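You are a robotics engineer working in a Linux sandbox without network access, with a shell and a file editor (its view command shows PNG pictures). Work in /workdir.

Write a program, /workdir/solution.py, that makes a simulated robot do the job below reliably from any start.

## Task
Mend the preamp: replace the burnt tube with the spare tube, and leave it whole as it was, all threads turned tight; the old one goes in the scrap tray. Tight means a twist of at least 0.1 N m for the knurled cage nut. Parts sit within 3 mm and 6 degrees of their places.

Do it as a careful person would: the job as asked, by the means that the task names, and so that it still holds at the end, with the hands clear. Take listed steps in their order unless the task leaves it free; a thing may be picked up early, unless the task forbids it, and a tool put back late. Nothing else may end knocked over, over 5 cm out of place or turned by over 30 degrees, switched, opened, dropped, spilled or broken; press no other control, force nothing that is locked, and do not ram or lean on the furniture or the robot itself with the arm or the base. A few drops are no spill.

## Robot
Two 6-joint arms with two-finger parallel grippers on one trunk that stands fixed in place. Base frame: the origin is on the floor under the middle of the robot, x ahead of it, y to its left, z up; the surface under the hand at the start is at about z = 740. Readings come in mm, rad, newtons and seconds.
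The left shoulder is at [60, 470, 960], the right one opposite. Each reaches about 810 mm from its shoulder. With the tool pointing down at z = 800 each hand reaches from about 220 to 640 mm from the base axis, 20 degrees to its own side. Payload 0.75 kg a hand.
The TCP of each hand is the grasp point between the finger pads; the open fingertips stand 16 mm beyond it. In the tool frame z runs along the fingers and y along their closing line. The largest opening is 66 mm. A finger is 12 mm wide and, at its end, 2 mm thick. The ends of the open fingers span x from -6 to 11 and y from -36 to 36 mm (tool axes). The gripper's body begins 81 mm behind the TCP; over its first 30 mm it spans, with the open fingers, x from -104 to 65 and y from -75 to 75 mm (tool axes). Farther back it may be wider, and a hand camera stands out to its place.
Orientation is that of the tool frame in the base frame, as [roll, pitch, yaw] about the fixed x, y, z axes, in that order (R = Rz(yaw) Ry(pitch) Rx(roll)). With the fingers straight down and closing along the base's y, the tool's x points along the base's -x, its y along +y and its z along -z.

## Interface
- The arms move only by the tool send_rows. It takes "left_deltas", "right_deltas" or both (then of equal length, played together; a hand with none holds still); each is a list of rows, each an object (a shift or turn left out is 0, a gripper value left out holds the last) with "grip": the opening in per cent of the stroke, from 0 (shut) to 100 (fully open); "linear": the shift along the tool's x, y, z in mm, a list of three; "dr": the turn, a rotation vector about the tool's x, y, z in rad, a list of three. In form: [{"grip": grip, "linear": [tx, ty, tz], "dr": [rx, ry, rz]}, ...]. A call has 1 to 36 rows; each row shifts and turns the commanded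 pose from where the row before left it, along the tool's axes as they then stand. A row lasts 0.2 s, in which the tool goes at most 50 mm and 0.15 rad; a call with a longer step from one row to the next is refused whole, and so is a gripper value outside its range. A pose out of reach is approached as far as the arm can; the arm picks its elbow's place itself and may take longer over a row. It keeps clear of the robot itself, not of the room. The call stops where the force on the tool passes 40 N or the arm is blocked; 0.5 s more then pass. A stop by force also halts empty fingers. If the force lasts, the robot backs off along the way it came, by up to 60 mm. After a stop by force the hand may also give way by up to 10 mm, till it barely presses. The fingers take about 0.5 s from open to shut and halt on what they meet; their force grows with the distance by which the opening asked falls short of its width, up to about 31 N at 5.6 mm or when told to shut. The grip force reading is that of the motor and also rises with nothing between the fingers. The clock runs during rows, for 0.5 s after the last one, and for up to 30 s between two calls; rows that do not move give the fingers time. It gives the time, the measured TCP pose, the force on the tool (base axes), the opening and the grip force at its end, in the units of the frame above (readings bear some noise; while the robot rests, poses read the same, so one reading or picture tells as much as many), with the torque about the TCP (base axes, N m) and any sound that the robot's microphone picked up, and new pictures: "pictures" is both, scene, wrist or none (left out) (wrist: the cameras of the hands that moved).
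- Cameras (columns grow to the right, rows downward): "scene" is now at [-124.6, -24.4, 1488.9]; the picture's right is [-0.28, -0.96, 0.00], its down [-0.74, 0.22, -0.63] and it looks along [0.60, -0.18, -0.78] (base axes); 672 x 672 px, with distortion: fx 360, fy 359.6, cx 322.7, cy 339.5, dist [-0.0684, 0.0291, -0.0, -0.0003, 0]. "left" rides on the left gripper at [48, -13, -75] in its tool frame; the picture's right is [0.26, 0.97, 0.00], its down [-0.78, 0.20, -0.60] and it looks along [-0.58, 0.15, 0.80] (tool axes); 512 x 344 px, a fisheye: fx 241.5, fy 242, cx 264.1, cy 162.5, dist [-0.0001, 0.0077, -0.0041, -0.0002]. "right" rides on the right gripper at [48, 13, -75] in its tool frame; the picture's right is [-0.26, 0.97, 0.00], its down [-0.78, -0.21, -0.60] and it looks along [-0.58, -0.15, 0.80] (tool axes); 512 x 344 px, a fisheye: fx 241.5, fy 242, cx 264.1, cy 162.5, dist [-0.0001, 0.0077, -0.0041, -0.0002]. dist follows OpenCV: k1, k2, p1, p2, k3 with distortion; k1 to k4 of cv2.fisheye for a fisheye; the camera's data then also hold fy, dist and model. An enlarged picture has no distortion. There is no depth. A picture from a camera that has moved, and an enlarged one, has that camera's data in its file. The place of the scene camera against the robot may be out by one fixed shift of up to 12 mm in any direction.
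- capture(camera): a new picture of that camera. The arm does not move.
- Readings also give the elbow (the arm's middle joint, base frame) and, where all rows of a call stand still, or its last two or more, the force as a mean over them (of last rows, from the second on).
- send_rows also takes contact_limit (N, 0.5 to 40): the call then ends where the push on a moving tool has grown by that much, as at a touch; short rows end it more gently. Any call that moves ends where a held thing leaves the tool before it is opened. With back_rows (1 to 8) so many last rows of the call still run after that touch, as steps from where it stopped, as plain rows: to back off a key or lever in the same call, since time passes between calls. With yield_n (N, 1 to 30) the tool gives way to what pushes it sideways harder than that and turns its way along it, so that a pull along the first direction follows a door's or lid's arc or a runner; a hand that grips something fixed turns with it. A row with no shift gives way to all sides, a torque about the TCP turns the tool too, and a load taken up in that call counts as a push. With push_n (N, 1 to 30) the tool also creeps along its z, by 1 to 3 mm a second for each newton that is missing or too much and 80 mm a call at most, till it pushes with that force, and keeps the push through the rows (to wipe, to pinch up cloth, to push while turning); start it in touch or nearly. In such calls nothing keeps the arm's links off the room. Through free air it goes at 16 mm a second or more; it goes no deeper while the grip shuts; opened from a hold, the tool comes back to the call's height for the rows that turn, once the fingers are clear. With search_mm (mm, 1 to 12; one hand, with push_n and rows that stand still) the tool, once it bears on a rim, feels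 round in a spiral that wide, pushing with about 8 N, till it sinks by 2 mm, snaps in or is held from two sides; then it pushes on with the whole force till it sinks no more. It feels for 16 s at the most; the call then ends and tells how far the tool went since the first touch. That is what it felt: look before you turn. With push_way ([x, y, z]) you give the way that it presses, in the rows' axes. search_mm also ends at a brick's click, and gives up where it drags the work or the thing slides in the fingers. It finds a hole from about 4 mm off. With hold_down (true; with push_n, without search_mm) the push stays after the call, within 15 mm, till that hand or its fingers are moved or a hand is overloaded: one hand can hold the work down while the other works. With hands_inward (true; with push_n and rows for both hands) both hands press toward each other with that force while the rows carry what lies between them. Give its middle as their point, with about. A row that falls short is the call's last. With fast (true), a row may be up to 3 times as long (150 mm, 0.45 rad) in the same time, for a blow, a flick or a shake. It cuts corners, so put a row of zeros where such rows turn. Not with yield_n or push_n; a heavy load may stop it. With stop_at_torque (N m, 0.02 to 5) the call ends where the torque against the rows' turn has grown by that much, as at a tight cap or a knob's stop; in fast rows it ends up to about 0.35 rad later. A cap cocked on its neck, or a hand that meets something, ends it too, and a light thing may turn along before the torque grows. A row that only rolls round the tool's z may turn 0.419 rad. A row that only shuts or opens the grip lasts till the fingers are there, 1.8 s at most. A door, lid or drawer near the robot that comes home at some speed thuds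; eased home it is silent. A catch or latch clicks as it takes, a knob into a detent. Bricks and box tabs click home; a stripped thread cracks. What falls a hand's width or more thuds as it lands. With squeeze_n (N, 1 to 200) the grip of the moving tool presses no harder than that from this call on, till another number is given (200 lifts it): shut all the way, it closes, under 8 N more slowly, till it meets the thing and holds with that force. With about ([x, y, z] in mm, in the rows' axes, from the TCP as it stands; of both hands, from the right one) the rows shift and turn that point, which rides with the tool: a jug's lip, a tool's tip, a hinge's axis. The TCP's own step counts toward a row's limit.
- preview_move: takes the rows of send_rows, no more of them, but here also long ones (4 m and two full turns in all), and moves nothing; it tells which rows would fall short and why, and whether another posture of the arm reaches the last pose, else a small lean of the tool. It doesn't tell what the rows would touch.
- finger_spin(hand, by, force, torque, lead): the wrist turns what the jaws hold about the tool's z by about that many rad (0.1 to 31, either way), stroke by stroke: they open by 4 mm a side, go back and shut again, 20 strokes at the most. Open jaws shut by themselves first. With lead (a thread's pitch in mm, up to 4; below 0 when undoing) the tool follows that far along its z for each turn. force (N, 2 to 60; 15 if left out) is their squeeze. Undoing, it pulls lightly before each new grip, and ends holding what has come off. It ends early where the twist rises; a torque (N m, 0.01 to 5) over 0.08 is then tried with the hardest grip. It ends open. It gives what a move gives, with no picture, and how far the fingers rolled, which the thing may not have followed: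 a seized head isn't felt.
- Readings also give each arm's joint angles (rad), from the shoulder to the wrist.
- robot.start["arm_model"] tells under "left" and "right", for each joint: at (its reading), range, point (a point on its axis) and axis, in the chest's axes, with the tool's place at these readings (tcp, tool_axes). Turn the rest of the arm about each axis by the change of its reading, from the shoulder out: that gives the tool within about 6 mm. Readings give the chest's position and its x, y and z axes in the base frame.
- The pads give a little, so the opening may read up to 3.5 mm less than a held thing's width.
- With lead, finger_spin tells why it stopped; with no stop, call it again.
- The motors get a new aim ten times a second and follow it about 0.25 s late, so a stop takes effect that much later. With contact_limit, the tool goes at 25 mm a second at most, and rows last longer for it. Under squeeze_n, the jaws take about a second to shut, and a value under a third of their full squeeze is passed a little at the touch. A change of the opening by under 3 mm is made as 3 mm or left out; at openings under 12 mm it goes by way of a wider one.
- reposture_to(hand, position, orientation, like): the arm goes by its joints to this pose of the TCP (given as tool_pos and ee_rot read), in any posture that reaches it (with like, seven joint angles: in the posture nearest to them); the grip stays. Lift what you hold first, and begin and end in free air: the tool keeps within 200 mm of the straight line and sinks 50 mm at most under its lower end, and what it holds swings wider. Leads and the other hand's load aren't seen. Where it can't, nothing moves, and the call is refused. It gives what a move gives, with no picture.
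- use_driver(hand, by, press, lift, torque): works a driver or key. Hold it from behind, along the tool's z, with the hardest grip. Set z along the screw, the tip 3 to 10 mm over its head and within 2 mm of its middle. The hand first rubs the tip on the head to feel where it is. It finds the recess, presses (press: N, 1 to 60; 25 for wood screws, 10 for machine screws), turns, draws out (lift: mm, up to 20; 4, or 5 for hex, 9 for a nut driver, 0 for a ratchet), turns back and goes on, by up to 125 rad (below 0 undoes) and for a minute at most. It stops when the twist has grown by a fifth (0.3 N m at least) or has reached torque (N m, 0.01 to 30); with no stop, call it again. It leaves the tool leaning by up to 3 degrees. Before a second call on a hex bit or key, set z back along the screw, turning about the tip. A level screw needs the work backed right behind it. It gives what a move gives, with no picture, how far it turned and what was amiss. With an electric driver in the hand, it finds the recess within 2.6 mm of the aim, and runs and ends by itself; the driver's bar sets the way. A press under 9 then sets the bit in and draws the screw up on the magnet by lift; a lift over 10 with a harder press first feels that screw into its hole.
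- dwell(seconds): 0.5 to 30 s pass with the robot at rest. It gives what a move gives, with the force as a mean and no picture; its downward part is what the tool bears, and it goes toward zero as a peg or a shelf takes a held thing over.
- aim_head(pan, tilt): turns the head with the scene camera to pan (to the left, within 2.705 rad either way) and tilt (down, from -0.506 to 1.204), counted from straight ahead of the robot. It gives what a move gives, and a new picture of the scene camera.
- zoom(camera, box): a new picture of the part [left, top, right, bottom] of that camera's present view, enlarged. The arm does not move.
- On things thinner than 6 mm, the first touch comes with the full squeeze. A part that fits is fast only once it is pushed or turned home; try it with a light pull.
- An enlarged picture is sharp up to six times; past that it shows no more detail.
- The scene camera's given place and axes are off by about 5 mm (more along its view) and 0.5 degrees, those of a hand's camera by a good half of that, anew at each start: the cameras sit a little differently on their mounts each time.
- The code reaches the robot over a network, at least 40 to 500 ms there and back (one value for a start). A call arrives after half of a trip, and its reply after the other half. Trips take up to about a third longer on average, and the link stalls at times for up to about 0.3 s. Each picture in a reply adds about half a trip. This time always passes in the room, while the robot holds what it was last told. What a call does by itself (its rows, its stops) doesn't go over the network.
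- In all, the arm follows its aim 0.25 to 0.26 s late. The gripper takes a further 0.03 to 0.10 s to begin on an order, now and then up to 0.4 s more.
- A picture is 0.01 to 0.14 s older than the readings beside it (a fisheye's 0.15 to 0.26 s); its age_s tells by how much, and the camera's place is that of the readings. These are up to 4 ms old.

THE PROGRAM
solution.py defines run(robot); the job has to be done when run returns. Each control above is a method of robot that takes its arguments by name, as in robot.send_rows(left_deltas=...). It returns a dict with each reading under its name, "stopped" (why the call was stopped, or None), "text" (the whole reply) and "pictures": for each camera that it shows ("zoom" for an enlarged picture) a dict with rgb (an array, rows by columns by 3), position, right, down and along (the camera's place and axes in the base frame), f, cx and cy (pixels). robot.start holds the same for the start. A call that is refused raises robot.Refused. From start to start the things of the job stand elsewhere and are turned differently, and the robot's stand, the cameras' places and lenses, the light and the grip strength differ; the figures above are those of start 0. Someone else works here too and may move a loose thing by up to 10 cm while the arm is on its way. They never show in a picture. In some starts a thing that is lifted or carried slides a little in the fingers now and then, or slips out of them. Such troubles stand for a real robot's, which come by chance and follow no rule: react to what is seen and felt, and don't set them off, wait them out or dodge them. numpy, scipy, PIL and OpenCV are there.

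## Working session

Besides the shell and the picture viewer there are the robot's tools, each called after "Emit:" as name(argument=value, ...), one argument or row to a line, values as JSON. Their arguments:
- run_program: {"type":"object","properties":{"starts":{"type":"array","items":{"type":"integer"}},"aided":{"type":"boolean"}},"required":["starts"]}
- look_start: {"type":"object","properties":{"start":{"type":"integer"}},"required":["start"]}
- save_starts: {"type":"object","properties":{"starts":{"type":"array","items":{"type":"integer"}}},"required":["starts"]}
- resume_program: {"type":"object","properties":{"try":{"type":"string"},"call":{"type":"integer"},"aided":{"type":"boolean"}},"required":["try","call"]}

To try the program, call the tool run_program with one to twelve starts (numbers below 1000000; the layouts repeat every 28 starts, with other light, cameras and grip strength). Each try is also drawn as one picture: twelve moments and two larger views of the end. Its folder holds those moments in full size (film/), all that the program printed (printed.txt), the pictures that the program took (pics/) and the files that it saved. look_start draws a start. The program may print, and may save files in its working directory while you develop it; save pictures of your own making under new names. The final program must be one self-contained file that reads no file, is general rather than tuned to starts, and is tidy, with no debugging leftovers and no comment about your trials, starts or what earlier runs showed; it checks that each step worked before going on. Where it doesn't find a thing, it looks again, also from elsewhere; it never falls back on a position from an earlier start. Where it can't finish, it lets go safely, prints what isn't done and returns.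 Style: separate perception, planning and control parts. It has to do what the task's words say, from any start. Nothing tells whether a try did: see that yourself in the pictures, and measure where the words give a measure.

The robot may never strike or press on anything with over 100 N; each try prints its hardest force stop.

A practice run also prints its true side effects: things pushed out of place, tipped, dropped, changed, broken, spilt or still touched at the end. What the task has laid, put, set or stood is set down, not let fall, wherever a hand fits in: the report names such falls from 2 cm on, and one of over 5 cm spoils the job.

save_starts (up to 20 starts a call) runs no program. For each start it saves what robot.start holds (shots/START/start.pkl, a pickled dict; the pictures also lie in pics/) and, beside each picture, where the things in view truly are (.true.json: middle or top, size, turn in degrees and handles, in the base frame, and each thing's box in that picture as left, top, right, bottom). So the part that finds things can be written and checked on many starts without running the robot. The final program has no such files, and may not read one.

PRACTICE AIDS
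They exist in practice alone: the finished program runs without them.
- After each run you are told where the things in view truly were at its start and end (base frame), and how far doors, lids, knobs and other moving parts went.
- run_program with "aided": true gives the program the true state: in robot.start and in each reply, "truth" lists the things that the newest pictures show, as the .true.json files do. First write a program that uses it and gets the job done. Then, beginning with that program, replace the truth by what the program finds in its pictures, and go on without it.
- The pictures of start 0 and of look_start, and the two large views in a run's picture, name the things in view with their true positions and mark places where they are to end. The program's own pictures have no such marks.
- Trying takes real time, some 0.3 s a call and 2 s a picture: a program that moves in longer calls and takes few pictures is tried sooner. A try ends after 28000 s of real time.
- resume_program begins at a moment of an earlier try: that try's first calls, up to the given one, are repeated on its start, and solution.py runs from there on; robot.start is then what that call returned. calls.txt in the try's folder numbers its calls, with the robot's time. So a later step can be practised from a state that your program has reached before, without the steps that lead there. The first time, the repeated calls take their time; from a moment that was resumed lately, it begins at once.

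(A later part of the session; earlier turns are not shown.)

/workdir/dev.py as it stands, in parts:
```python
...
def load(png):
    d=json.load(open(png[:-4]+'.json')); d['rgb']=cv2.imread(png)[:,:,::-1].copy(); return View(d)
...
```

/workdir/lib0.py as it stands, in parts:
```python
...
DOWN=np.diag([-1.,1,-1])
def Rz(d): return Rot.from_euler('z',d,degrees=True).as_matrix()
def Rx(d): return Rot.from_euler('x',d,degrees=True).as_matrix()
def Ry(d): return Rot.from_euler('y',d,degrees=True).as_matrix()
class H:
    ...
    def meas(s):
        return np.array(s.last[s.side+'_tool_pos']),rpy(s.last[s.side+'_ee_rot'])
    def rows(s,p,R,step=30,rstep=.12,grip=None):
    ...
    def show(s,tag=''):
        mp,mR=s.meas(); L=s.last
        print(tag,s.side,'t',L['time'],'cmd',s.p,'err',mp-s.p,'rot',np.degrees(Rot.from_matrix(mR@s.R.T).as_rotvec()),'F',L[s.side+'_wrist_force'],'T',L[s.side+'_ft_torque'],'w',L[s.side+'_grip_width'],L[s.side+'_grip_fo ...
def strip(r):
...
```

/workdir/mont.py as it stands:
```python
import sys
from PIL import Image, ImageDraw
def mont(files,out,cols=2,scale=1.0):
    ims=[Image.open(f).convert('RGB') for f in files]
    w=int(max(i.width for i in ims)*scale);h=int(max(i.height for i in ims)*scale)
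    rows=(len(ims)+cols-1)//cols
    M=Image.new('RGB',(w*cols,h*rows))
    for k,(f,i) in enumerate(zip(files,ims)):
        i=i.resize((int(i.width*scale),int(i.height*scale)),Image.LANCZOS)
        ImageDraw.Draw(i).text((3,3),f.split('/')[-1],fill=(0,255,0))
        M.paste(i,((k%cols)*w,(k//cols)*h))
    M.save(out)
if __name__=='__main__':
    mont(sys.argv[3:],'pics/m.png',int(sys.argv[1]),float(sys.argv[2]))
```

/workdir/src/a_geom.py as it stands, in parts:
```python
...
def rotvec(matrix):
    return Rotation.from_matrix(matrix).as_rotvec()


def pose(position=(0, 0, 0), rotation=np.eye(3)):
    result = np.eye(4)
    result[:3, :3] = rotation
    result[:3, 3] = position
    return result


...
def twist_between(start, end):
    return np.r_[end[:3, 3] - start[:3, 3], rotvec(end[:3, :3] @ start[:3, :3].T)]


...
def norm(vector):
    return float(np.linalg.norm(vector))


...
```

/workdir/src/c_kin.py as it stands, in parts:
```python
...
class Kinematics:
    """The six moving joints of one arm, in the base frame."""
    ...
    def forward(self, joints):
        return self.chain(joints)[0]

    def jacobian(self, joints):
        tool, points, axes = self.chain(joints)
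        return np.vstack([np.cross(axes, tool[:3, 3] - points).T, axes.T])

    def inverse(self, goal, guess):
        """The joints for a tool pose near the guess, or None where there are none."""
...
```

```bash
cd /workdir; cat runs/006*/printed.txt | cut -c1-200
```

```text
 left t 2.0 cmd [330. 330. 900.] err [ 1.  -3.6 -2.5] rot [ 0.32  0.69 -0.09] F [12.2, -8.3, -1.7] T [0.17, 0.26, -0.01] w 66.1 0.1 
 left t 3.7 cmd [330. 330. 900.] err [ 0.6 -3.1 -3.3] rot [0.21 0.57 0.02] F [12.3, -7.5, -1.3] T [0.18, 0.33, 0.05] w 66.1 0.0 
 left t 5.7 cmd [330. 330. 900.] err [ 0.2 -2.8 -3.2] rot [0.21 0.57 0.02] F [5.9, -3.8, -4.9] T [-0.12, -0.35, 0.03] w 50.0 0.1 
 left t 7.9 cmd [330. 330. 900.] err [ 1.  -1.6 -3.3] rot [ 0.09  0.63 -0.09] F [10.1, -3.8, -1.1] T [0.1, 0.39, 0.0] w 32.9 0.0 
 left t 10.1 cmd [330. 330. 900.] err [ 0.8 -1.6 -3.2] rot [ 0.09  0.63 -0.09] F [3.6, -1.8, -3.3] T [-0.08, -0.17, -0.02] w 20.0 0.1 
 left t 12.2 cmd [330. 330. 900.] err [ 0.8 -1.6 -3. ] rot [ 0.09  0.52 -0.09] F [4.8, -1.6, -3.3] T [-0.05, -0.17, -0.01] w 10.1 0.0 
 left t 14.2 cmd [330. 330. 900.] err [ 0.8 -1.6 -2.8] rot [ 0.09  0.52 -0.09] F [3.7, -2.5, -2.9] T [-0.03, -0.16, 0.0] w 0.0 25.9 
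 left t 15.8 cmd [330. 330. 900.] err [ 0.9 -1.7 -2.6] rot [ 0.09  0.52 -0.09] F [4.5, -1.5, -4.6] T [-0.08, -0.18, -0.02] w 25.9 0.2 
 left t 19.1 cmd [330. 330. 900.] err [ 0.6 -1.5 -2.6] rot [-0.01  0.52  0.41] F [6.7, -4.5, -0.7] T [0.12, 0.13, 0.02] w 25.9 0.1 
 left t 21.8 cmd [420. 120. 950.] err [ 2.8  3.5 -0.1] rot [-0.06 -0.51 -0.41] F [-14.9, 14.6, -5.5] T [-0.18, -0.28, -0.05] w 66.1 0.0 
fk [ 0.55 -0.21  1.   -0.   -0.   -0.  ]
step 0 cmd [0. 0. 0. 0. 0. 0.] q [ -5.7  -3.5   7.   -5.5 -10.6 -12.2] lag [ -5.7  -3.5   7.   -5.5 -10.6 -12.2] xyz [ 3.1  2.5 -0.3]
step 5 cmd [5. 5. 5. 5. 5. 5.] q [0.9 2.9 4.8 1.5 2.2 2.5] lag [-4.1 -2.1 -0.2 -3.5 -2.8 -2.5] xyz [-1.7  0.6 -2.9]
step 10 cmd [10. 10. 10. 10. 10. 10.] q [ 6.9 11.4  1.1  5.5 15.5  8.1] lag [-3.1  1.4 -8.9 -4.5  5.5 -1.9] xyz [-5.7 -0.8 -6. ]
step 15 cmd [15. 15. 15. 15. 15. 15.] q [12.8 10.8  8.2  8.7 11.9 13.6] lag [-2.2 -4.2 -6.8 -6.3 -3.1 -1.4] xyz [-8.9 -2.6 -7.8]
step 20 cmd [20. 20. 20. 20. 20. 20.] q [17.4 14.2  6.5 13.8 18.3 15.7] lag [ -2.6  -5.8 -13.5  -6.2  -1.7  -4.3] xyz [-11.9  -4.3  -8.9]
step 25 cmd [25. 25. 25. 25. 25. 25.] q [22.8 21.  11.1 23.2 23.8 20.2] lag [ -2.2  -4.  -13.9  -1.8  -1.2  -4.8] xyz [-16.8  -5.8 -13.5]
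step 30 cmd [30. 30. 30. 30. 30. 30.] q [29.4 24.7 16.4 25.7 26.5 25.7] lag [ -0.6  -5.3 -13.6  -4.3  -3.5  -4.3] xyz [-20.9  -7.  -16.8]
step 35 cmd [35. 35. 35. 35. 35. 35.] q [35.1 33.8 20.1 29.  36.5 36.2] lag [  0.1  -1.2 -14.9  -6.    1.5   1.2] xyz [-25.6  -7.1 -22.1]
step 40 cmd [40. 40. 40. 40. 40. 40.] q [36.7 35.2 24.7 34.2 38.3 36.4] lag [ -3.3  -4.8 -15.3  -5.8  -1.7  -3.6] xyz [-28.   -7.2 -24. ]
step 35 cmd [35. 35. 35. 35. 35. 35.] q [36.6 37.4 22.1 32.2 42.8 35.6] lag [  1.6   2.4 -12.9  -2.8   7.8   0.6] xyz [-27.9  -6.7 -24.3]
step 30 cmd [30. 30. 30. 30. 30. 30.] q [31.7 36.9 23.2 29.8 39.4 31.8] lag [ 1.7  6.9 -6.8 -0.2  9.4  1.8] xyz [-25.5  -5.  -24.4]
step 25 cmd [25. 25. 25. 25. 25. 25.] q [26.9 36.7 23.6 26.1 30.4 27.1] lag [ 1.9 11.7 -1.4  1.1  5.4  2.1] xyz [-22.1  -4.1 -24.6]
step 20 cmd [20. 20. 20. 20. 20. 20.] q [23.6 37.  19.9 20.  28.8 27.4] lag [ 3.6 17.  -0.1  0.   8.8  7.4] xyz [-19.2  -3.  -23.8]
step 15 cmd [15. 15. 15. 15. 15. 15.] q [17.7 37.2 18.3 13.3 14.4 22. ] lag [ 2.7 22.2  3.3 -1.7 -0.6  7. ] xyz [-13.9  -2.4 -23.7]
step 10 cmd [10. 10. 10. 10. 10. 10.] q [14.4 35.6 14.2  4.5 14.2 11.7] lag [ 4.4 25.6  4.2 -5.5  4.2  1.7] xyz [-10.7  -0.8 -21.8]
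step 5 cmd [5. 5. 5. 5. 5. 5.] q [ 7.7 34.4 14.1  5.3  3.5  6.9] lag [ 2.7 29.4  9.1  0.3 -1.5  1.9] xyz [ -6.9  -0.1 -21.3]
step 0 cmd [0. 0. 0. 0. 0. 0.] q [ 4.8 31.8  8.3 -4.   2.9  5.1] lag [ 4.8 31.8  8.3 -4.   2.9  5.1] xyz [ -3.4   1.1 -18.3]
step -5 cmd [-5. -5. -5. -5. -5. -5.] q [-1.2 28.5  1.4 -8.1  1.  -0.4] lag [ 3.8 33.5  6.4 -3.1  6.   4.6] xyz [  0.8   2.3 -14.7]
step -10 cmd [-10. -10. -10. -10. -10. -10.] q [ -5.8  24.1  -2.7 -13.1  -2.6  -4.3] lag [ 4.2 34.1  7.3 -3.1  7.4  5.7] xyz [  4.4   3.4 -11.3]
step -15 cmd [-15. -15. -15. -15. -15. -15.] q [-11.6  22.5 -12.5 -15.8  -7.4  -9.7] lag [ 3.4 37.5  2.5 -0.8  7.6  5.3] xyz [ 9.2  3.6 -7.6]
step -20 cmd [-20. -20. -20. -20. -20. -20.] q [-17.3  18.6 -19.3 -20.5  -9.9 -12.7] lag [ 2.7 38.6  0.7 -0.5 10.1  7.3] xyz [13.4  4.9 -3.6]
step -25 cmd [-25. -25. -25. -25. -25. -25.] q [-22.2  14.4 -28.  -23.8 -11.3 -24.2] lag [ 2.8 39.4 -3.   1.2 13.7  0.8] xyz [17.3  5.6  1.2]
step -30 cmd [-30. -30. -30. -30. -30. -30.] q [-26.1   7.1 -27.5 -28.  -24.8 -25.1] lag [ 3.9 37.1  2.5  2.   5.2  4.9] xyz [21.1  5.9  4.9]
step -35 cmd [-35. -35. -35. -35. -35. -35.] q [-32.6   5.8 -35.9 -32.2 -27.5 -30.8] lag [ 2.4 40.8 -0.9  2.8  7.5  4.2] xyz [25.7  7.3  8.2]
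step -40 cmd [-40. -40. -40. -40. -40. -40.] q [-34.6  -2.5 -39.2 -42.4 -32.4 -31. ] lag [ 5.4 37.5  0.8 -2.4  7.6  9. ] xyz [29.   8.4 13.7]
step -30 cmd [-30. -30. -30. -30. -30. -30.] q [-32.   -2.6 -40.5 -33.5 -26.6 -32. ] lag [ -2.   27.4 -10.5  -3.5   3.4  -2. ] xyz [26.3  6.7 14. ]
step -20 cmd [-20. -20. -20. -20. -20. -20.] q [-21.   -4.5 -32.3 -23.5 -25.2 -20.6] lag [ -1.   15.5 -12.3  -3.5  -5.2  -0.6] xyz [19.6  2.5 12.3]
step -10 cmd [-10. -10. -10. -10. -10. -10.] q [-12.6  -3.  -30.3 -11.5  -7.1 -14.3] lag [ -2.6   7.  -20.3  -1.5   2.9  -4.3] xyz [12.1  0.4 10.7]
step 0 cmd [0. 0. 0. 0. 0. 0.] q [ -1.4  -4.  -14.7  -3.2  -0.4  -6.2] lag [ -1.4  -4.  -14.7  -3.2  -0.4  -6.2] xyz [ 3.5 -1.5  6.4]
hold cmd [0. 0. 0. 0. 0. 0.] q [-1.2 -4.6 -8.9 -1.3 -2.5 -6.3] lag [-1.2 -4.6 -8.9 -1.3 -2.5 -6.3] xyz [ 2.5 -1.2  5. ]
hold cmd [0. 0. 0. 0. 0. 0.] q [-0.7 -1.5 -7.9 -1.4 -1.7 -5.7] lag [-0.7 -1.5 -7.9 -1.4 -1.7 -5.7] xyz [ 2.  -1.1  3.1]
off cmd [40. 40. 40. 40. 40. 40.] q [37.3 40.3  7.9 29.2 47.2 37.7] lag [ -2.7   0.3 -32.1 -10.8   7.2  -2.3] xyz [-25.9  -8.4 -21.7]
off cmd [40. 40. 40. 40. 40. 40.] q [37.8 41.5 10.3 35.5 48.3 38.8] lag [ -2.2   1.5 -29.7  -4.5   8.3  -1.2] xyz [-27.6  -8.8 -22.9]
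Traceback (most recent call last):
  File "solution.py", line 35, in run
    seq(qs,f'dither {amp} {n} {rep}')
    ~~~^^^^^^^^^^^^^^^^^^^^^^^^^^^^^^
  File "solution.py", line 25, in seq
    L.last=robot.send_rows(left_deltas=rows+[{}]*hold); L.p,L.R=Tc[:3,3],Tc[:3,:3]
           ~~~~~~~~~~~~~~~^^^^^^^^^^^^^^^^^^^^^^^^^^^^
Refused: row 1 steps farther than a row can; nothing moved
```

```bash
cd /workdir; cat > solution.py <<'E'
import sys,time; sys.path.insert(0,'/workdir')
from lib0 import H,Rz,Rx,Ry,rpy
from dev import *
def run(robot):
    data=[];pics=[]
    th={t['name']:t for t in robot.start['truth'] if 'centre' in t} if isinstance(robot.start['truth'],list) else None
    c=np.array(th['burnt tube']['centre']); print(c)
    rng=np.random.default_rng(0)
    A={s:H(robot,s) for s in('left','right')}
    A['right'].go([280,-330,1050],DOWN)
    for side,sg in (('left',1),('right',-1)):
        L=A[side]
        K=Kinematics(robot.start['arm_model'][side],pose((0,0,960)))
        def qr(): return np.array(L.last[side+'_joint angles'])[JOINTS]
        st={'q':K.inverse(pose(L.p,L.R),qr())}
        def go(q,hold=0,**kw):
            Tc=pose(L.p,L.R);rows=[];q0=st['q']
            d=inv(Tc)@K.forward(q); n=int(1+max(norm(d[:3,3])/30,np.abs(q-q0).max()/.08))
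            for i in range(n):
                Tn=K.forward(q0+(q-q0)*(i+1)/n); d=inv(Tc)@Tn; rows.append({'linear':d[:3,3].tolist(),'dr':rotvec(d[:3,:3]).tolist()}); Tc=Tn
            rows+=[{}]*hold
            while rows:
                L.last=robot.send_rows(**{side+'_deltas':rows[:36]},**kw); rows=rows[36:]
            L.p,L.R=Tc[:3,3],Tc[:3,:3]; st['q']=q
            r=L.last
            if r['stopped'] or 'reach' in r['text']: print(r['text'])
            data.append(dict(side=side,t=r['time'],cmd=q,q=qr(),T=pose(*L.meas()),F=r[side+'_wrist_force'],M=r[side+'_ft_torque'],pic=r['pictures'].get(side)))
        k=0
        while k<(14 if side=='left' else 10):
            p=np.array([c[0]+rng.uniform(-40,60),c[1]+sg*rng.uniform(-20,120),rng.uniform(935,1020)])
            R=Rx(rng.uniform(-25,5)*sg)@Ry(rng.uniform(-20,5))@Rz(sg*rng.uniform(-100,60))@DOWN
            q=K.inverse(pose(p,R),st['q'])
            if q is None or q[2]<.45 or abs(q[5])>2.8: continue
            k+=1
            go(q,hold=2,pictures='wrist')
            if k%4==1:
                for a in (15,20,22,24,26,28,30,0,-15,-20,-22,-24,-26,-28,-30,-32,-34):
                    go(q+a*1e-3*np.array([.4,-1,1,.5,.5,.5]),**({'pictures':'wrist','hold':2} if a in(30,-34) else {}))
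        go(K.inverse(pose([280,330*sg,1050],DOWN),st['q']))
    pickle.dump((c,robot.start['arm_model'],data),open('log.pkl','wb'))
    print(robot.preview_move(left_deltas=[{'linear':[0,0,1]}]))
    r=robot.reposture_to(hand='left',position=[400,150,960],orientation=[np.pi,0,np.pi]); print(r['text'])
    r=robot.send_rows(left_deltas=[{}]); print(r['left_tool_pos'],r['left_ee_rot'])
E
```

```text
(no output)
```

Emit:
run_program(
  starts=[1,7,0],
  aided=true,
)

```text
start 1: the program ran to its end; ended at 233 s after 149 calls; force stops 0; side effects: none; picture: runs/007_start1/film.png
truly, at the start (base frame, mm): clamp bar middle [407.0, 60.0, 868.0], turned -90.0 degrees; tube cage middle [407.0, 60.0, 841.0], turned -90.0 degrees; left tube middle [407.0, 107.0, 830.0], turned -90.0 degrees; spare tube middle [347.0, 368.0, 754.0], turned -138.0 degrees; right tube middle [407.0, 13.0, 830.0], turned -90.0 degrees; knurled cage nut middle [407.0, 148.0, 881.0], turned -90.0 degrees; knurled cage nut middle [407.0, -28.0, 881.0], turned -90.0 degrees; burnt tube middle [407.0, 60.0, 830.0], turned -90.0 degrees; scrap tray top [455.0, -174.0, 744.0], turned -77.0 degrees; tube stand middle [418.0, 239.0, 749.0], turned -53.0 degrees; tube preamp middle [445.0, 60.0, 811.0], turned -90.0 degrees; scrap tray middle [455.0, -174.0, 753.0], turned -77.0 degrees; preamp leaflet middle [717.0, 111.0, 873.0], turned -71.0 degrees
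truly, at the end (base frame, mm): clamp bar middle [407.0, 60.0, 868.0], turned -90.0 degrees; tube cage middle [407.0, 60.0, 841.0], turned -90.0 degrees; left tube middle [407.0, 107.0, 830.0], turned -90.0 degrees; spare tube middle [347.0, 368.0, 754.0], turned -138.0 degrees; right tube middle [407.0, 13.0, 830.0], turned -90.0 degrees; knurled cage nut middle [407.0, 148.0, 881.0], turned -90.0 degrees; knurled cage nut middle [407.0, -28.0, 881.0], turned -90.0 degrees; burnt tube middle [407.0, 60.0, 830.0], turned -90.0 degrees; scrap tray top [455.0, -174.0, 744.0], turned -77.0 degrees; tube preamp middle [445.0, 60.0, 811.0], turned -90.0 degrees; tube stand middle [418.0, 239.0, 749.0], turned -53.0 degrees; preamp leaflet middle [717.0, 111.0, 873.0], turned -71.0 degrees; scrap tray middle [455.0, -174.0, 753.0], turned -77.0 degrees
': 'every row is in reach', 'every row is in reach': '', 'truth': [{'name': 'clamp bar', 'centre': [407.0, 60.0, 868.0], 'size': [196.0, 24.0, 9.0], 'yaw': -90.0, 'tilt': 0, 'foot_top_z': [863.0, 872.0]}, {'name': 'tube cage', 'centre': [407.0, 60.0, 841.0], 'size': [212.0, 56.0, 101.0], 'yaw': -90.0, 'tilt': 0, 'foot_top_z': [791.0, 891.0]}, {'name': 'left tube', 'centre': [407.0, 107.0, 830.0], 'size': [29.0, 29.0, 77.0], 'yaw': -90.0, 'tilt': 0, 'foot_top_z': [792.0, 869.0]}, {'name': 'spare tube', 'centre': [347.0, 368.0, 754.0], 'size': [29.0, 29.0, 77.0], 'yaw': -138.0, 'tilt': 93, 'foot_top_z': [732.0, 775.0]}, {'name': 'right tube', 'centre': [407.0, 13.0, 830.0], 'size': [29.0, 29.0, 77.0], 'yaw': -90.0, 'tilt': 0, 'foot_top_z': [792.0, 869.0]}, {'name': 'knurled cage nut', 'centre': [407.0, 148.0, 881.0], 'size': [20.0, 19.0, 12.0], 'yaw': -90.0, 'tilt': 0, 'foot_top_z': [875.0, 887.0]}, {'name': 'knurled cage nut',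 'centre': [407.0, -28.0, 881.0], 'size': [20.0, 19.0, 12.0], 'yaw': -90.0, 'tilt': 0, 'foot_top_z': [875.0, 887.0]}, {'name': 'burnt tube', 'centre': [407.0, 60.0, 830.0], 'size': [29.0, 29.0, 77.0], 'yaw': -90.0, 'tilt': 0, 'foot_top_z': [792.0, 869.0]}, {'name': 'scrap tray', 'top': [455.0, -174.0, 744.0], 'size': [124.0, 84.0], 'yaw': -77.0}, {'name': 'tube stand', 'centre': [418.0, 239.0, 749.0], 'size': [60.0, 60.0, 18.0], 'yaw': -53.0, 'tilt': 0, 'foot_top_z': [740.0, 758.0]}, {'name': 'scrap tray', 'centre': [455.0, -174.0, 753.0], 'size': [130.0, 90.0, 26.0], 'yaw': -77.0, 'tilt': 0, 'foot_top_z': [740.0, 766.0]}, {'name': 'tube preamp', 'centre': [445.0, 60.0, 811.0], 'size': [220.0, 156.0, 143.0], 'yaw': -90.0, 'tilt': 0, 'foot_top_z': [740.0, 883.0]}], 'pictures': {}}
time: 231.5
left_tool_pos: [396.6, 154.6, 954.0]
left_ee_rot: [3.126, -0.015, 3.14]
left_wrist_force: [-13.5, 12.2, -2.8]
left_ft_torque: [0.15, 0.29, -0.03]
left_grip_width: 66.1
left_grip_force: 0.1
left_joint angles: [0.752, 0.4, 0.0, 1.37, 0.0, 1.395, 0.75]
left_elbow: [185.0, 353.1, 1213.1]
right_tool_pos: [281.7, -325.8, 1046.7]
right_ee_rot: [3.132, -0.012, 3.138]
right_wrist_force: [9.8, 7.6, 2.8]
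right_ft_torque: [0.2, -0.18, -0.04]
right_grip_width: 66.1
right_grip_force: 0.1
right_joint angles: [0.564, -0.307, 0.0, 1.937, 0.016, 1.517, 0.565]
right_elbow: [31.3, -487.9, 1264.0]
chest position: [0.1, -0.2, 959.9]
chest axes: [[1.0, 0.0, 0.0], [0.0, 1.0, 0.0], [0.0, 0.0, 1.0]]
head pan, tilt: [0.262, 0.853]
[397.4, 153.3, 954.3] [3.128, -0.014, 3.14]

start 7: the program crashed; ended at 104 s after 83 calls; force stops 0; side effects: none; picture: runs/007_start7/film.png
truly, at the start (base frame, mm): clamp bar middle [407.0, 10.0, 868.0], turned -90.0 degrees; tube cage middle [407.0, 10.0, 841.0], turned -90.0 degrees; left tube middle [407.0, 57.0, 830.0], turned -90.0 degrees; spare tube middle [325.0, 94.0, 754.0], turned 169.0 degrees; right tube middle [407.0, -37.0, 830.0], turned -90.0 degrees; knurled cage nut middle [407.0, 98.0, 881.0], turned -90.0 degrees; knurled cage nut middle [407.0, -78.0, 881.0], turned -90.0 degrees; burnt tube middle [407.0, 10.0, 830.0], turned -90.0 degrees; scrap tray top [412.0, -220.0, 744.0], turned -93.0 degrees; tube preamp middle [445.0, 10.0, 811.0], turned -90.0 degrees; tube stand middle [348.0, 245.0, 749.0], turned -67.0 degrees; scrap tray middle [412.0, -220.0, 753.0], turned -93.0 degrees; preamp leaflet middle [693.0, 41.0, 873.0], turned -100.0 degrees
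truly, at the end (base frame, mm): clamp bar middle [407.0, 10.0, 868.0], turned -90.0 degrees; tube cage middle [407.0, 10.0, 841.0], turned -90.0 degrees; left tube middle [407.0, 57.0, 830.0], turned -90.0 degrees; spare tube middle [325.0, 94.0, 754.0], turned 169.0 degrees; right tube middle [407.0, -37.0, 830.0], turned -90.0 degrees; knurled cage nut middle [407.0, 98.0, 881.0], turned -90.0 degrees; knurled cage nut middle [407.0, -78.0, 881.0], turned -90.0 degrees; burnt tube middle [407.0, 10.0, 830.0], turned -90.0 degrees; scrap tray top [412.0, -220.0, 744.0], turned -93.0 degrees; tube preamp middle [445.0, 10.0, 811.0], turned -90.0 degrees; tube stand middle [348.0, 245.0, 749.0], turned -67.0 degrees; preamp leaflet middle [693.0, 41.0, 873.0], turned -100.0 degrees; scrap tray middle [412.0, -220.0, 753.0], turned -93.0 degrees
[407.  10. 830.]
 right t 2.2 cmd [ 280. -330. 1050.] err [ 0.2  1.9 -2.5] rot [ 0.02  0.52 -0.21] F [9.2, 7.1, 6.1] T [-0.26, 0.3, -0.03] w 66.0 0.0 
Traceback (most recent call last):
  File "solution.py", line 35, in run
    go(q,hold=2,pictures='wrist')
    ~~^^^^^^^^^^^^^^^^^^^^^^^^^^^
  File "solution.py", line 23, in go
    L.last=robot.send_rows(**{side+'_deltas':rows[:36]},**kw); rows=rows[36:]
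           ~~~~~~~~~~~~~~~^^^^^^^^^^^^^^^^^^^^^^^^^^^^^^^^^^^
Refused: row 1 steps farther than a row can; nothing moved

start 0: the program crashed; ended at 109 s after 83 calls; force stops 0; side effects: none; picture: runs/007_start0/film.png
truly, at the start (base frame, mm): clamp bar middle [357.0, -40.0, 868.0], turned -90.0 degrees; tube cage middle [357.0, -40.0, 841.0], turned -90.0 degrees; left tube middle [357.0, 7.0, 830.0], turned -90.0 degrees; spare tube middle [206.0, 57.0, 754.0], turned 8.0 degrees; right tube middle [357.0, -87.0, 830.0], turned -90.0 degrees; knurled cage nut middle [357.0, 48.0, 881.0], turned -90.0 degrees; knurled cage nut middle [357.0, -128.0, 881.0], turned -90.0 degrees; burnt tube middle [357.0, -40.0, 830.0], turned -90.0 degrees; scrap tray top [463.0, -255.0, 744.0], turned -96.0 degrees; tube preamp middle [395.0, -40.0, 811.0], turned -90.0 degrees; scrap tray middle [463.0, -255.0, 753.0], turned -96.0 degrees; tube stand middle [429.0, 227.0, 749.0], turned -117.0 degrees
truly, at the end (base frame, mm): clamp bar middle [357.0, -40.0, 868.0], turned -90.0 degrees; tube cage middle [357.0, -40.0, 841.0], turned -90.0 degrees; left tube middle [357.0, 7.0, 830.0], turned -90.0 degrees; spare tube middle [206.0, 57.0, 754.0], turned 8.0 degrees; right tube middle [357.0, -87.0, 830.0], turned -90.0 degrees; knurled cage nut middle [357.0, 48.0, 881.0], turned -90.0 degrees; knurled cage nut middle [357.0, -128.0, 881.0], turned -90.0 degrees; burnt tube middle [357.0, -40.0, 830.0], turned -90.0 degrees; scrap tray top [463.0, -255.0, 744.0], turned -96.0 degrees; tube preamp middle [395.0, -40.0, 811.0], turned -90.0 degrees; tube stand middle [429.0, 227.0, 749.0], turned -117.0 degrees; preamp leaflet middle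 [670.0, 56.0, 873.0], turned -102.0 degrees; scrap tray middle [463.0, -255.0, 753.0], turned -96.0 degrees
[357. -40. 830.]
 right t 1.6 cmd [ 280. -330. 1050.] err [ 2.1  2.9 -2. ] rot [-0.21  0.52 -0.09] F [9.9, 7.4, 7.1] T [-0.29, 0.24, -0.05] w 65.9 0.0 
Traceback (most recent call last):
  File "solution.py", line 35, in run
    go(q,hold=2,pictures='wrist')
    ~~^^^^^^^^^^^^^^^^^^^^^^^^^^^
  File "solution.py", line 23, in go
    L.last=robot.send_rows(**{side+'_deltas':rows[:36]},**kw); rows=rows[36:]
           ~~~~~~~~~~~~~~~^^^^^^^^^^^^^^^^^^^^^^^^^^^^^^^^^^^
Refused: row 1 steps farther than a row can; nothing moved
```

```bash
cd /workdir; ls runs; cat runs/007*/printed.txt | cut -c1-300
```

```text
002_start1
003_start1
004_start1
005_start1
006_start1
007_start0
007_start1
007_start7
[357. -40. 830.]
 right t 1.6 cmd [ 280. -330. 1050.] err [ 2.1  2.9 -2. ] rot [-0.21  0.52 -0.09] F [9.9, 7.4, 7.1] T [-0.29, 0.24, -0.05] w 65.9 0.0 
Traceback (most recent call last):
  File "solution.py", line 35, in run
    go(q,hold=2,pictures='wrist')
    ~~^^^^^^^^^^^^^^^^^^^^^^^^^^^
  File "solution.py", line 23, in go
    L.last=robot.send_rows(**{side+'_deltas':rows[:36]},**kw); rows=rows[36:]
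           ~~~~~~~~~~~~~~~^^^^^^^^^^^^^^^^^^^^^^^^^^^^^^^^^^^
Refused: row 1 steps farther than a row can; nothing moved
[407.  60. 830.]
 right t 2.3 cmd [ 280. -330. 1050.] err [ 2.3  0.  -1.8] rot [ 0.09  0.46 -0.09] F [11.5, 8.4, 8.2] T [-0.27, 0.18, 0.01] w 66.1 0.1 
{'stopped': None, 'text': 'every row is in reach', 'every row is in reach': '', 'truth': [{'name': 'clamp bar', 'centre': [407.0, 60.0, 868.0], 'size': [196.0, 24.0, 9.0], 'yaw': -90.0, 'tilt': 0, 'foot_top_z': [863.0, 872.0]}, {'name': 'tube cage', 'centre': [407.0, 60.0, 841.0], 'size': [212.0, 56
time: 231.5
left_tool_pos: [396.6, 154.6, 954.0]
left_ee_rot: [3.126, -0.015, 3.14]
left_wrist_force: [-13.5, 12.2, -2.8]
left_ft_torque: [0.15, 0.29, -0.03]
left_grip_width: 66.1
left_grip_force: 0.1
left_joint angles: [0.752, 0.4, 0.0, 1.37, 0.0, 1.395, 0.75]
left_elbow: [185.0, 353.1, 1213.1]
right_tool_pos: [281.7, -325.8, 1046.7]
right_ee_rot: [3.132, -0.012, 3.138]
right_wrist_force: [9.8, 7.6, 2.8]
right_ft_torque: [0.2, -0.18, -0.04]
right_grip_width: 66.1
right_grip_force: 0.1
right_joint angles: [0.564, -0.307, 0.0, 1.937, 0.016, 1.517, 0.565]
right_elbow: [31.3, -487.9, 1264.0]
chest position: [0.1, -0.2, 959.9]
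chest axes: [[1.0, 0.0, 0.0], [0.0, 1.0, 0.0], [0.0, 0.0, 1.0]]
head pan, tilt: [0.262, 0.853]
[397.4, 153.3, 954.3] [3.128, -0.014, 3.14]
[407.  10. 830.]
 right t 2.2 cmd [ 280. -330. 1050.] err [ 0.2  1.9 -2.5] rot [ 0.02  0.52 -0.21] F [9.2, 7.1, 6.1] T [-0.26, 0.3, -0.03] w 66.0 0.0 
Traceback (most recent call last):
  File "solution.py", line 35, in run
    go(q,hold=2,pictures='wrist')
    ~~^^^^^^^^^^^^^^^^^^^^^^^^^^^
  File "solution.py", line 23, in go
    L.last=robot.send_rows(**{side+'_deltas':rows[:36]},**kw); rows=rows[36:]
           ~~~~~~~~~~~~~~~^^^^^^^^^^^^^^^^^^^^^^^^^^^^^^^^^^^
Refused: row 1 steps farther than a row can; nothing moved
```

```bash
cd /workdir; cat > t3.py <<'E'
from dev import *
c,am,data=pickle.load(open('runs/007_start1/log.pkl','rb'))
np.set_printoptions(precision=1,suppress=True,linewidth=170)
for side in ('left','right'):
    K=Kinematics(am[side],pose((0,0,960)))
    D=[d for d in data if d['side']==side]
    lag=np.array([d['q']-d['cmd'] for d in D])*1000
    tau=np.array([K.jacobian(d['q']).T@np.r_[np.array(d['F'])/1000,d['M']] for d in D])
    for j in range(6):
        A=np.c_[lag[:,j],np.ones(len(D))]; s,res=np.linalg.lstsq(A,tau[:,j],rcond=None)[:2]
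        print(side,j,'kp %.1f off %.2f res %.3f'%(s[0]*1000,s[1],np.sqrt(res[0]/len(D))),'lag range',np.percentile(lag[:,j],[2,98]))
    fk=np.array([twist_between(K.forward(d['q']),d['T']) for d in D]); print('fk',fk.mean(0)*[1,1,1,1e3,1e3,1e3],fk.std(0)*[1,1,1,1e3,1e3,1e3])
    if side=='left':
        for k,d in enumerate(D[:40]):
            print(k,(d['cmd']-D[k-1]['cmd'])*1000,'dq',(d['q']-D[k-1]['q'])*1000,'lag',lag[k],'tau',tau[k])
E
python3 t3.py;  python3 mont.py 3 1 $(ls runs/006_start1/pics/*left.png | tail -n 6) $(ls runs/006_start1/pics/*zoom.png | head -n 6 | sed -n '1p;4p;6p')
```

```text
left 0 kp 173.8 off -0.36 res 0.747 lag range [-2.9  8. ]
left 1 kp -45.4 off 1.05 res 1.533 lag range [-14.4  31.6]
left 2 kp 143.6 off 2.25 res 4.462 lag range [-30.9  13. ]
left 3 kp 0.3 off -0.03 res 0.207 lag range [-8.3  4.4]
left 4 kp 269.8 off -0.50 res 2.864 lag range [-6.1 24.2]
left 5 kp 7.1 off -0.01 res 0.048 lag range [-6.7 10.3]
fk [-0.  -0.1  0.1 -0.  -0.2 -0.3] [0.2 0.3 0.4 1.  1.  1.1]
0 [ 127.4  813.  -600.6  378.1 -460.5  786. ] dq [ 121.  799. -590.  377. -441.  766.] lag [ 1.2 -6.6  1.   0.5 13.6 -9.7] tau [ 1.8  0.7  5.2 -0.3  4.1 -0.1]
1 [  6.  -15.   15.    7.5   7.5   7.5] dq [ 1.  0.  4.  1. -2. 16.] lag [ -3.8   8.4 -10.   -6.    4.1  -1.2] tau [-1.1 -2.1 -3.9  0.1 -2.1 -0.1]
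2 [ 2.  -5.   5.   2.5  2.5  2.5] dq [4. 0. 7. 0. 0. 0.] lag [-1.8 13.4 -8.  -8.5  1.6 -3.7] tau [-1.2 -2.2 -4.9  0.3 -2.8 -0.1]
3 [ 0.8 -2.   2.   1.   1.   1. ] dq [ 0. -1.  2.  2.  0.  0.] lag [-2.6 14.4 -8.  -7.5  0.6 -4.7] tau [-0.9 -0.6 -3.2  0.  -2.4 -0.1]
4 [ 0.8 -2.   2.   1.   1.   1. ] dq [0. 0. 1. 2. 0. 0.] lag [-3.4 16.4 -9.  -6.5 -0.4 -5.7] tau [-1.3 -0.7 -3.8  0.  -2.8 -0. ]
5 [ 0.8 -2.   2.   1.   1.   1. ] dq [3. 0. 2. 2. 0. 0.] lag [-1.2 18.4 -9.  -5.5 -1.4 -6.7] tau [-1.6 -2.  -5.1  0.2 -3.1 -0.1]
6 [ 0.8 -2.   2.   1.   1.   1. ] dq [0. 0. 4. 0. 2. 9.] lag [-2.  20.4 -7.  -6.5 -0.4  1.3] tau [-0.9  0.4 -1.6 -0.2 -1.7 -0.1]
7 [ 0.8 -2.   2.   1.   1.   1. ] dq [2. 0. 0. 1. 3. 0.] lag [-0.8 22.4 -9.  -6.5  1.6  0.3] tau [-1.4 -0.6 -4.   0.  -2.9 -0.1]
8 [-12.  30. -30. -15. -15. -15.] dq [-10.   0. -16.  -5.  -3. -13.] lag [ 1.2 -7.6  5.   3.5 13.6  2.3] tau [ 1.6  1.8  5.8 -0.2  4.   0.1]
9 [ -6.   15.  -15.   -7.5  -7.5  -7.5] dq [ -4.  14. -16. -10. -16. -10.] lag [ 3.2 -8.6  4.   1.   5.1 -0.2] tau [ 1.6  1.1  5.1 -0.1  3.8  0.1]
10 [-2.   5.  -5.  -2.5 -2.5 -2.5] dq [-2.  5. -3.  0.  0.  0.] lag [ 3.2 -8.6  6.   3.5  7.6  2.3] tau [ 1.3  1.7  6.  -0.3  4.2  0.1]
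11 [-0.8  2.  -2.  -1.  -1.  -1. ] dq [ 0.  3. -6.  0.  0.  0.] lag [ 4.  -7.6  2.   4.5  8.6  3.3] tau [ 1.5  1.8  6.1 -0.3  4.1  0.1]
12 [-0.8  2.  -2.  -1.  -1.  -1. ] dq [-1.  2.  0. -2.  0. -2.] lag [ 3.8 -7.6  4.   3.5  9.6  2.3] tau [ 0.8  0.5  4.7 -0.2  3.7  0.1]
13 [-0.8  2.  -2.  -1.  -1.  -1. ] dq [-2.  4. -7.  0.  0. -2.] lag [ 2.6 -5.6 -1.   4.5 10.6  1.3] tau [ 1.7  1.6  5.9 -0.2  3.9  0.1]
14 [-0.8  2.  -2.  -1.  -1.  -1. ] dq [ 0.  0.  0. -3. -2.  0.] lag [ 3.4 -7.6  1.   2.5  9.6  2.3] tau [ 1.   0.2  3.3 -0.   2.8  0.1]
15 [-0.8  2.  -2.  -1.  -1.  -1. ] dq [-2.  5. -1.  0. -2. -1.] lag [ 2.2 -4.6  2.   3.5  8.6  2.3] tau [ 1.5  1.6  6.1 -0.3  4.2  0.1]
16 [-0.8  2.  -2.  -1.  -1.  -1. ] dq [ 0.  3. -4. -4.  0.  0.] lag [ 3.  -3.6 -0.   0.5  9.6  3.3] tau [ 1.5  2.3  6.3 -0.3  4.1  0. ]
17 [-0.8  2.  -2.  -1.  -1.  -1. ] dq [-2.  2. -3.  0.  0. -2.] lag [ 1.8 -3.6 -1.   1.5 10.6  2.3] tau [ 1.6  1.2  5.4 -0.2  3.7  0. ]
18 [   62.2    -2.4  -222.9  -396.7   531.2 -2330.1] dq [   58.     5.  -210.  -394.   514. -2330.] lag [-2.4  3.7 11.9  4.3 -6.5  2.4] tau [-0.5  2.6  4.2 -0.   2.1  0. ]
19 [ -10.5  170.4 -309.8  310.  -112.  1488.9] dq [  -2.  161. -321.  300. -100. 1487.] lag [ 6.1 -5.7  0.7 -5.7  5.4  0.5] tau [ 2.1  4.1  7.8 -0.3  6.2 -0. ]
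20 [   9.7 -343.2  784.     9.7 -509.5  188.2] dq [   4. -309.  777.    9. -513.  188.] lag [ 0.4 28.5 -6.3 -6.4  2.   0.4] tau [-0.9  0.  -5.2  0.2 -3.4 -0.1]
21 [  87.7  351.2 -912.4 -375.6  862.5  194.6] dq [  89.  318. -904. -371.  864.  196.] lag [ 1.7 -4.7  2.1 -1.8  3.5  1.8] tau [-0.4  1.   2.7 -0.2  2.6  0. ]
22 [  6.  -15.   15.    7.5   7.5   7.5] dq [3. 0. 2. 6. 2. 3.] lag [ -1.3  10.3 -10.9  -3.3  -2.   -2.7] tau [-0.5 -1.4 -1.7 -0.4 -1.3 -0. ]
23 [ 2.  -5.   5.   2.5  2.5  2.5] dq [ 4. -2. 10.  0.  0.  4.] lag [ 0.7 13.3 -5.9 -5.8 -4.5 -1.2] tau [ 0.1 -2.8 -5.2 -0.2 -4.3 -0. ]
24 [ 0.8 -2.   2.   1.   1.   1. ] dq [0. 0. 2. 3. 1. 0.] lag [-0.1 15.3 -5.9 -3.8 -4.5 -2.2] tau [-0.1 -1.7 -3.5 -0.2 -3.2  0. ]
25 [ 0.8 -2.   2.   1.   1.   1. ] dq [ 0.  0.  8.  0. -1.  0.] lag [-0.9 17.3  0.1 -4.8 -6.5 -3.2] tau [-0.2 -2.5 -5.4 -0.3 -4.8 -0. ]
26 [ 0.8 -2.   2.   1.   1.   1. ] dq [ 0.  0. -3.  2. 14.  2.] lag [-1.7 19.3 -4.9 -3.8  6.5 -2.2] tau [-0.7  3.5  4.7 -0.2  3.1  0. ]
27 [ 0.8 -2.   2.   1.   1.   1. ] dq [ 2.  0. -7.  0.  5.  0.] lag [ -0.5  21.3 -13.9  -4.8  10.5  -3.2] tau [-0.7  3.5  4.4 -0.1  2.8  0. ]
28 [ 0.8 -2.   2.   1.   1.   1. ] dq [0. 0. 0. 0. 0. 0.] lag [ -1.3  23.3 -15.9  -5.8   9.5  -4.2] tau [-0.4 -0.1 -0.6 -0.2 -0.6 -0. ]
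29 [-12.  30. -30. -15. -15. -15.] dq [ -7.   2. -17.  -9. -16.  -7.] lag [ 3.7 -4.7 -2.9  0.2  8.5  3.8] tau [-0.4  2.6  5.6  0.2  5.2  0. ]
30 [ -6.   15.  -15.   -7.5  -7.5  -7.5] dq [ -6.  22. -30.  -5.   2.  -7.] lag [  3.7   2.3 -17.9   2.7  18.    4.3] tau [-0.4  3.8  6.8  0.2  5.9 -0. ]
31 [-2.   5.  -5.  -2.5 -2.5 -2.5] dq [-1.  4. -2. -5. -2. -2.] lag [  4.7   1.3 -14.9   0.2  18.5   4.8] tau [-0.1  4.   6.6  0.3  5.8  0. ]
32 [-0.8  2.  -2.  -1.  -1.  -1. ] dq [ 0.  7. -9.  0.  0. -2.] lag [  5.5   6.3 -21.9   1.2  19.5   3.8] tau [-0.2  3.3  6.7  0.3  6.3  0. ]
33 [-0.8  2.  -2.  -1.  -1.  -1. ] dq [-2.  3. -3.  0.  0. -2.] lag [  4.3   7.3 -22.9   2.2  20.5   2.8] tau [-0.3  4.2  7.2  0.3  6.3  0. ]
34 [-0.8  2.  -2.  -1.  -1.  -1. ] dq [-2.  6. -5. -2.  0. -1.] lag [  3.1  11.3 -25.9   1.2  21.5   2.8] tau [-0.3  3.6  6.4  0.2  5.7 -0. ]
35 [-0.8  2.  -2.  -1.  -1.  -1. ] dq [ 0.  0. -2. -3.  0.  0.] lag [  3.9   9.3 -25.9  -0.8  22.5   3.8] tau [-0.4  3.3  6.3  0.2  5.9 -0. ]
36 [-0.8  2.  -2.  -1.  -1.  -1. ] dq [ 0.  5. -7.  0.  2.  0.] lag [  4.7  12.3 -30.9   0.2  25.5   4.8] tau [-0.8  3.8  6.9  0.1  6.2 -0. ]
37 [-0.8  2.  -2.  -1.  -1.  -1. ] dq [ 0.  2. -2.  0.  0. -2.] lag [  5.5  12.3 -30.9   1.2  26.5   3.8] tau [-0.4  3.3  6.4  0.2  6.  -0. ]
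38 [-0.8  2.  -2.  -1.  -1.  -1. ] dq [-2.  3. -3. -4. -4. -2.] lag [  4.3  13.3 -31.9  -1.8  23.5   2.8] tau [ 0.4  0.1  1.4  0.2  2.  -0. ]
39 [ -13.6 -177.6  534.7   61.1 -487.1 -924.3] dq [ -14. -155.  555.   61. -504. -925.] lag [  3.9  35.9 -11.6  -1.9   6.5   2.1] tau [ 0.4 -1.3 -6.6  0.1 -4.8 -0. ]
right 0 kp 40.7 off -0.20 res 1.043 lag range [-4.1  2.2]
right 1 kp -104.4 off 2.18 res 2.205 lag range [-6.2 50. ]
right 2 kp 83.2 off 2.01 res 5.743 lag range [-44.5   4.1]
right 3 kp 43.1 off -0.14 res 0.193 lag range [-3.6 12.9]
right 4 kp 192.7 off -1.36 res 4.547 lag range [-4.8 28.3]
right 5 kp 3.2 off 0.01 res 0.046 lag range [-8.2  8.8]
fk [-0.1  0.   0.  -0.1 -0.   0.3] [0.3 0.3 0.3 0.9 1.2 0.9]
```

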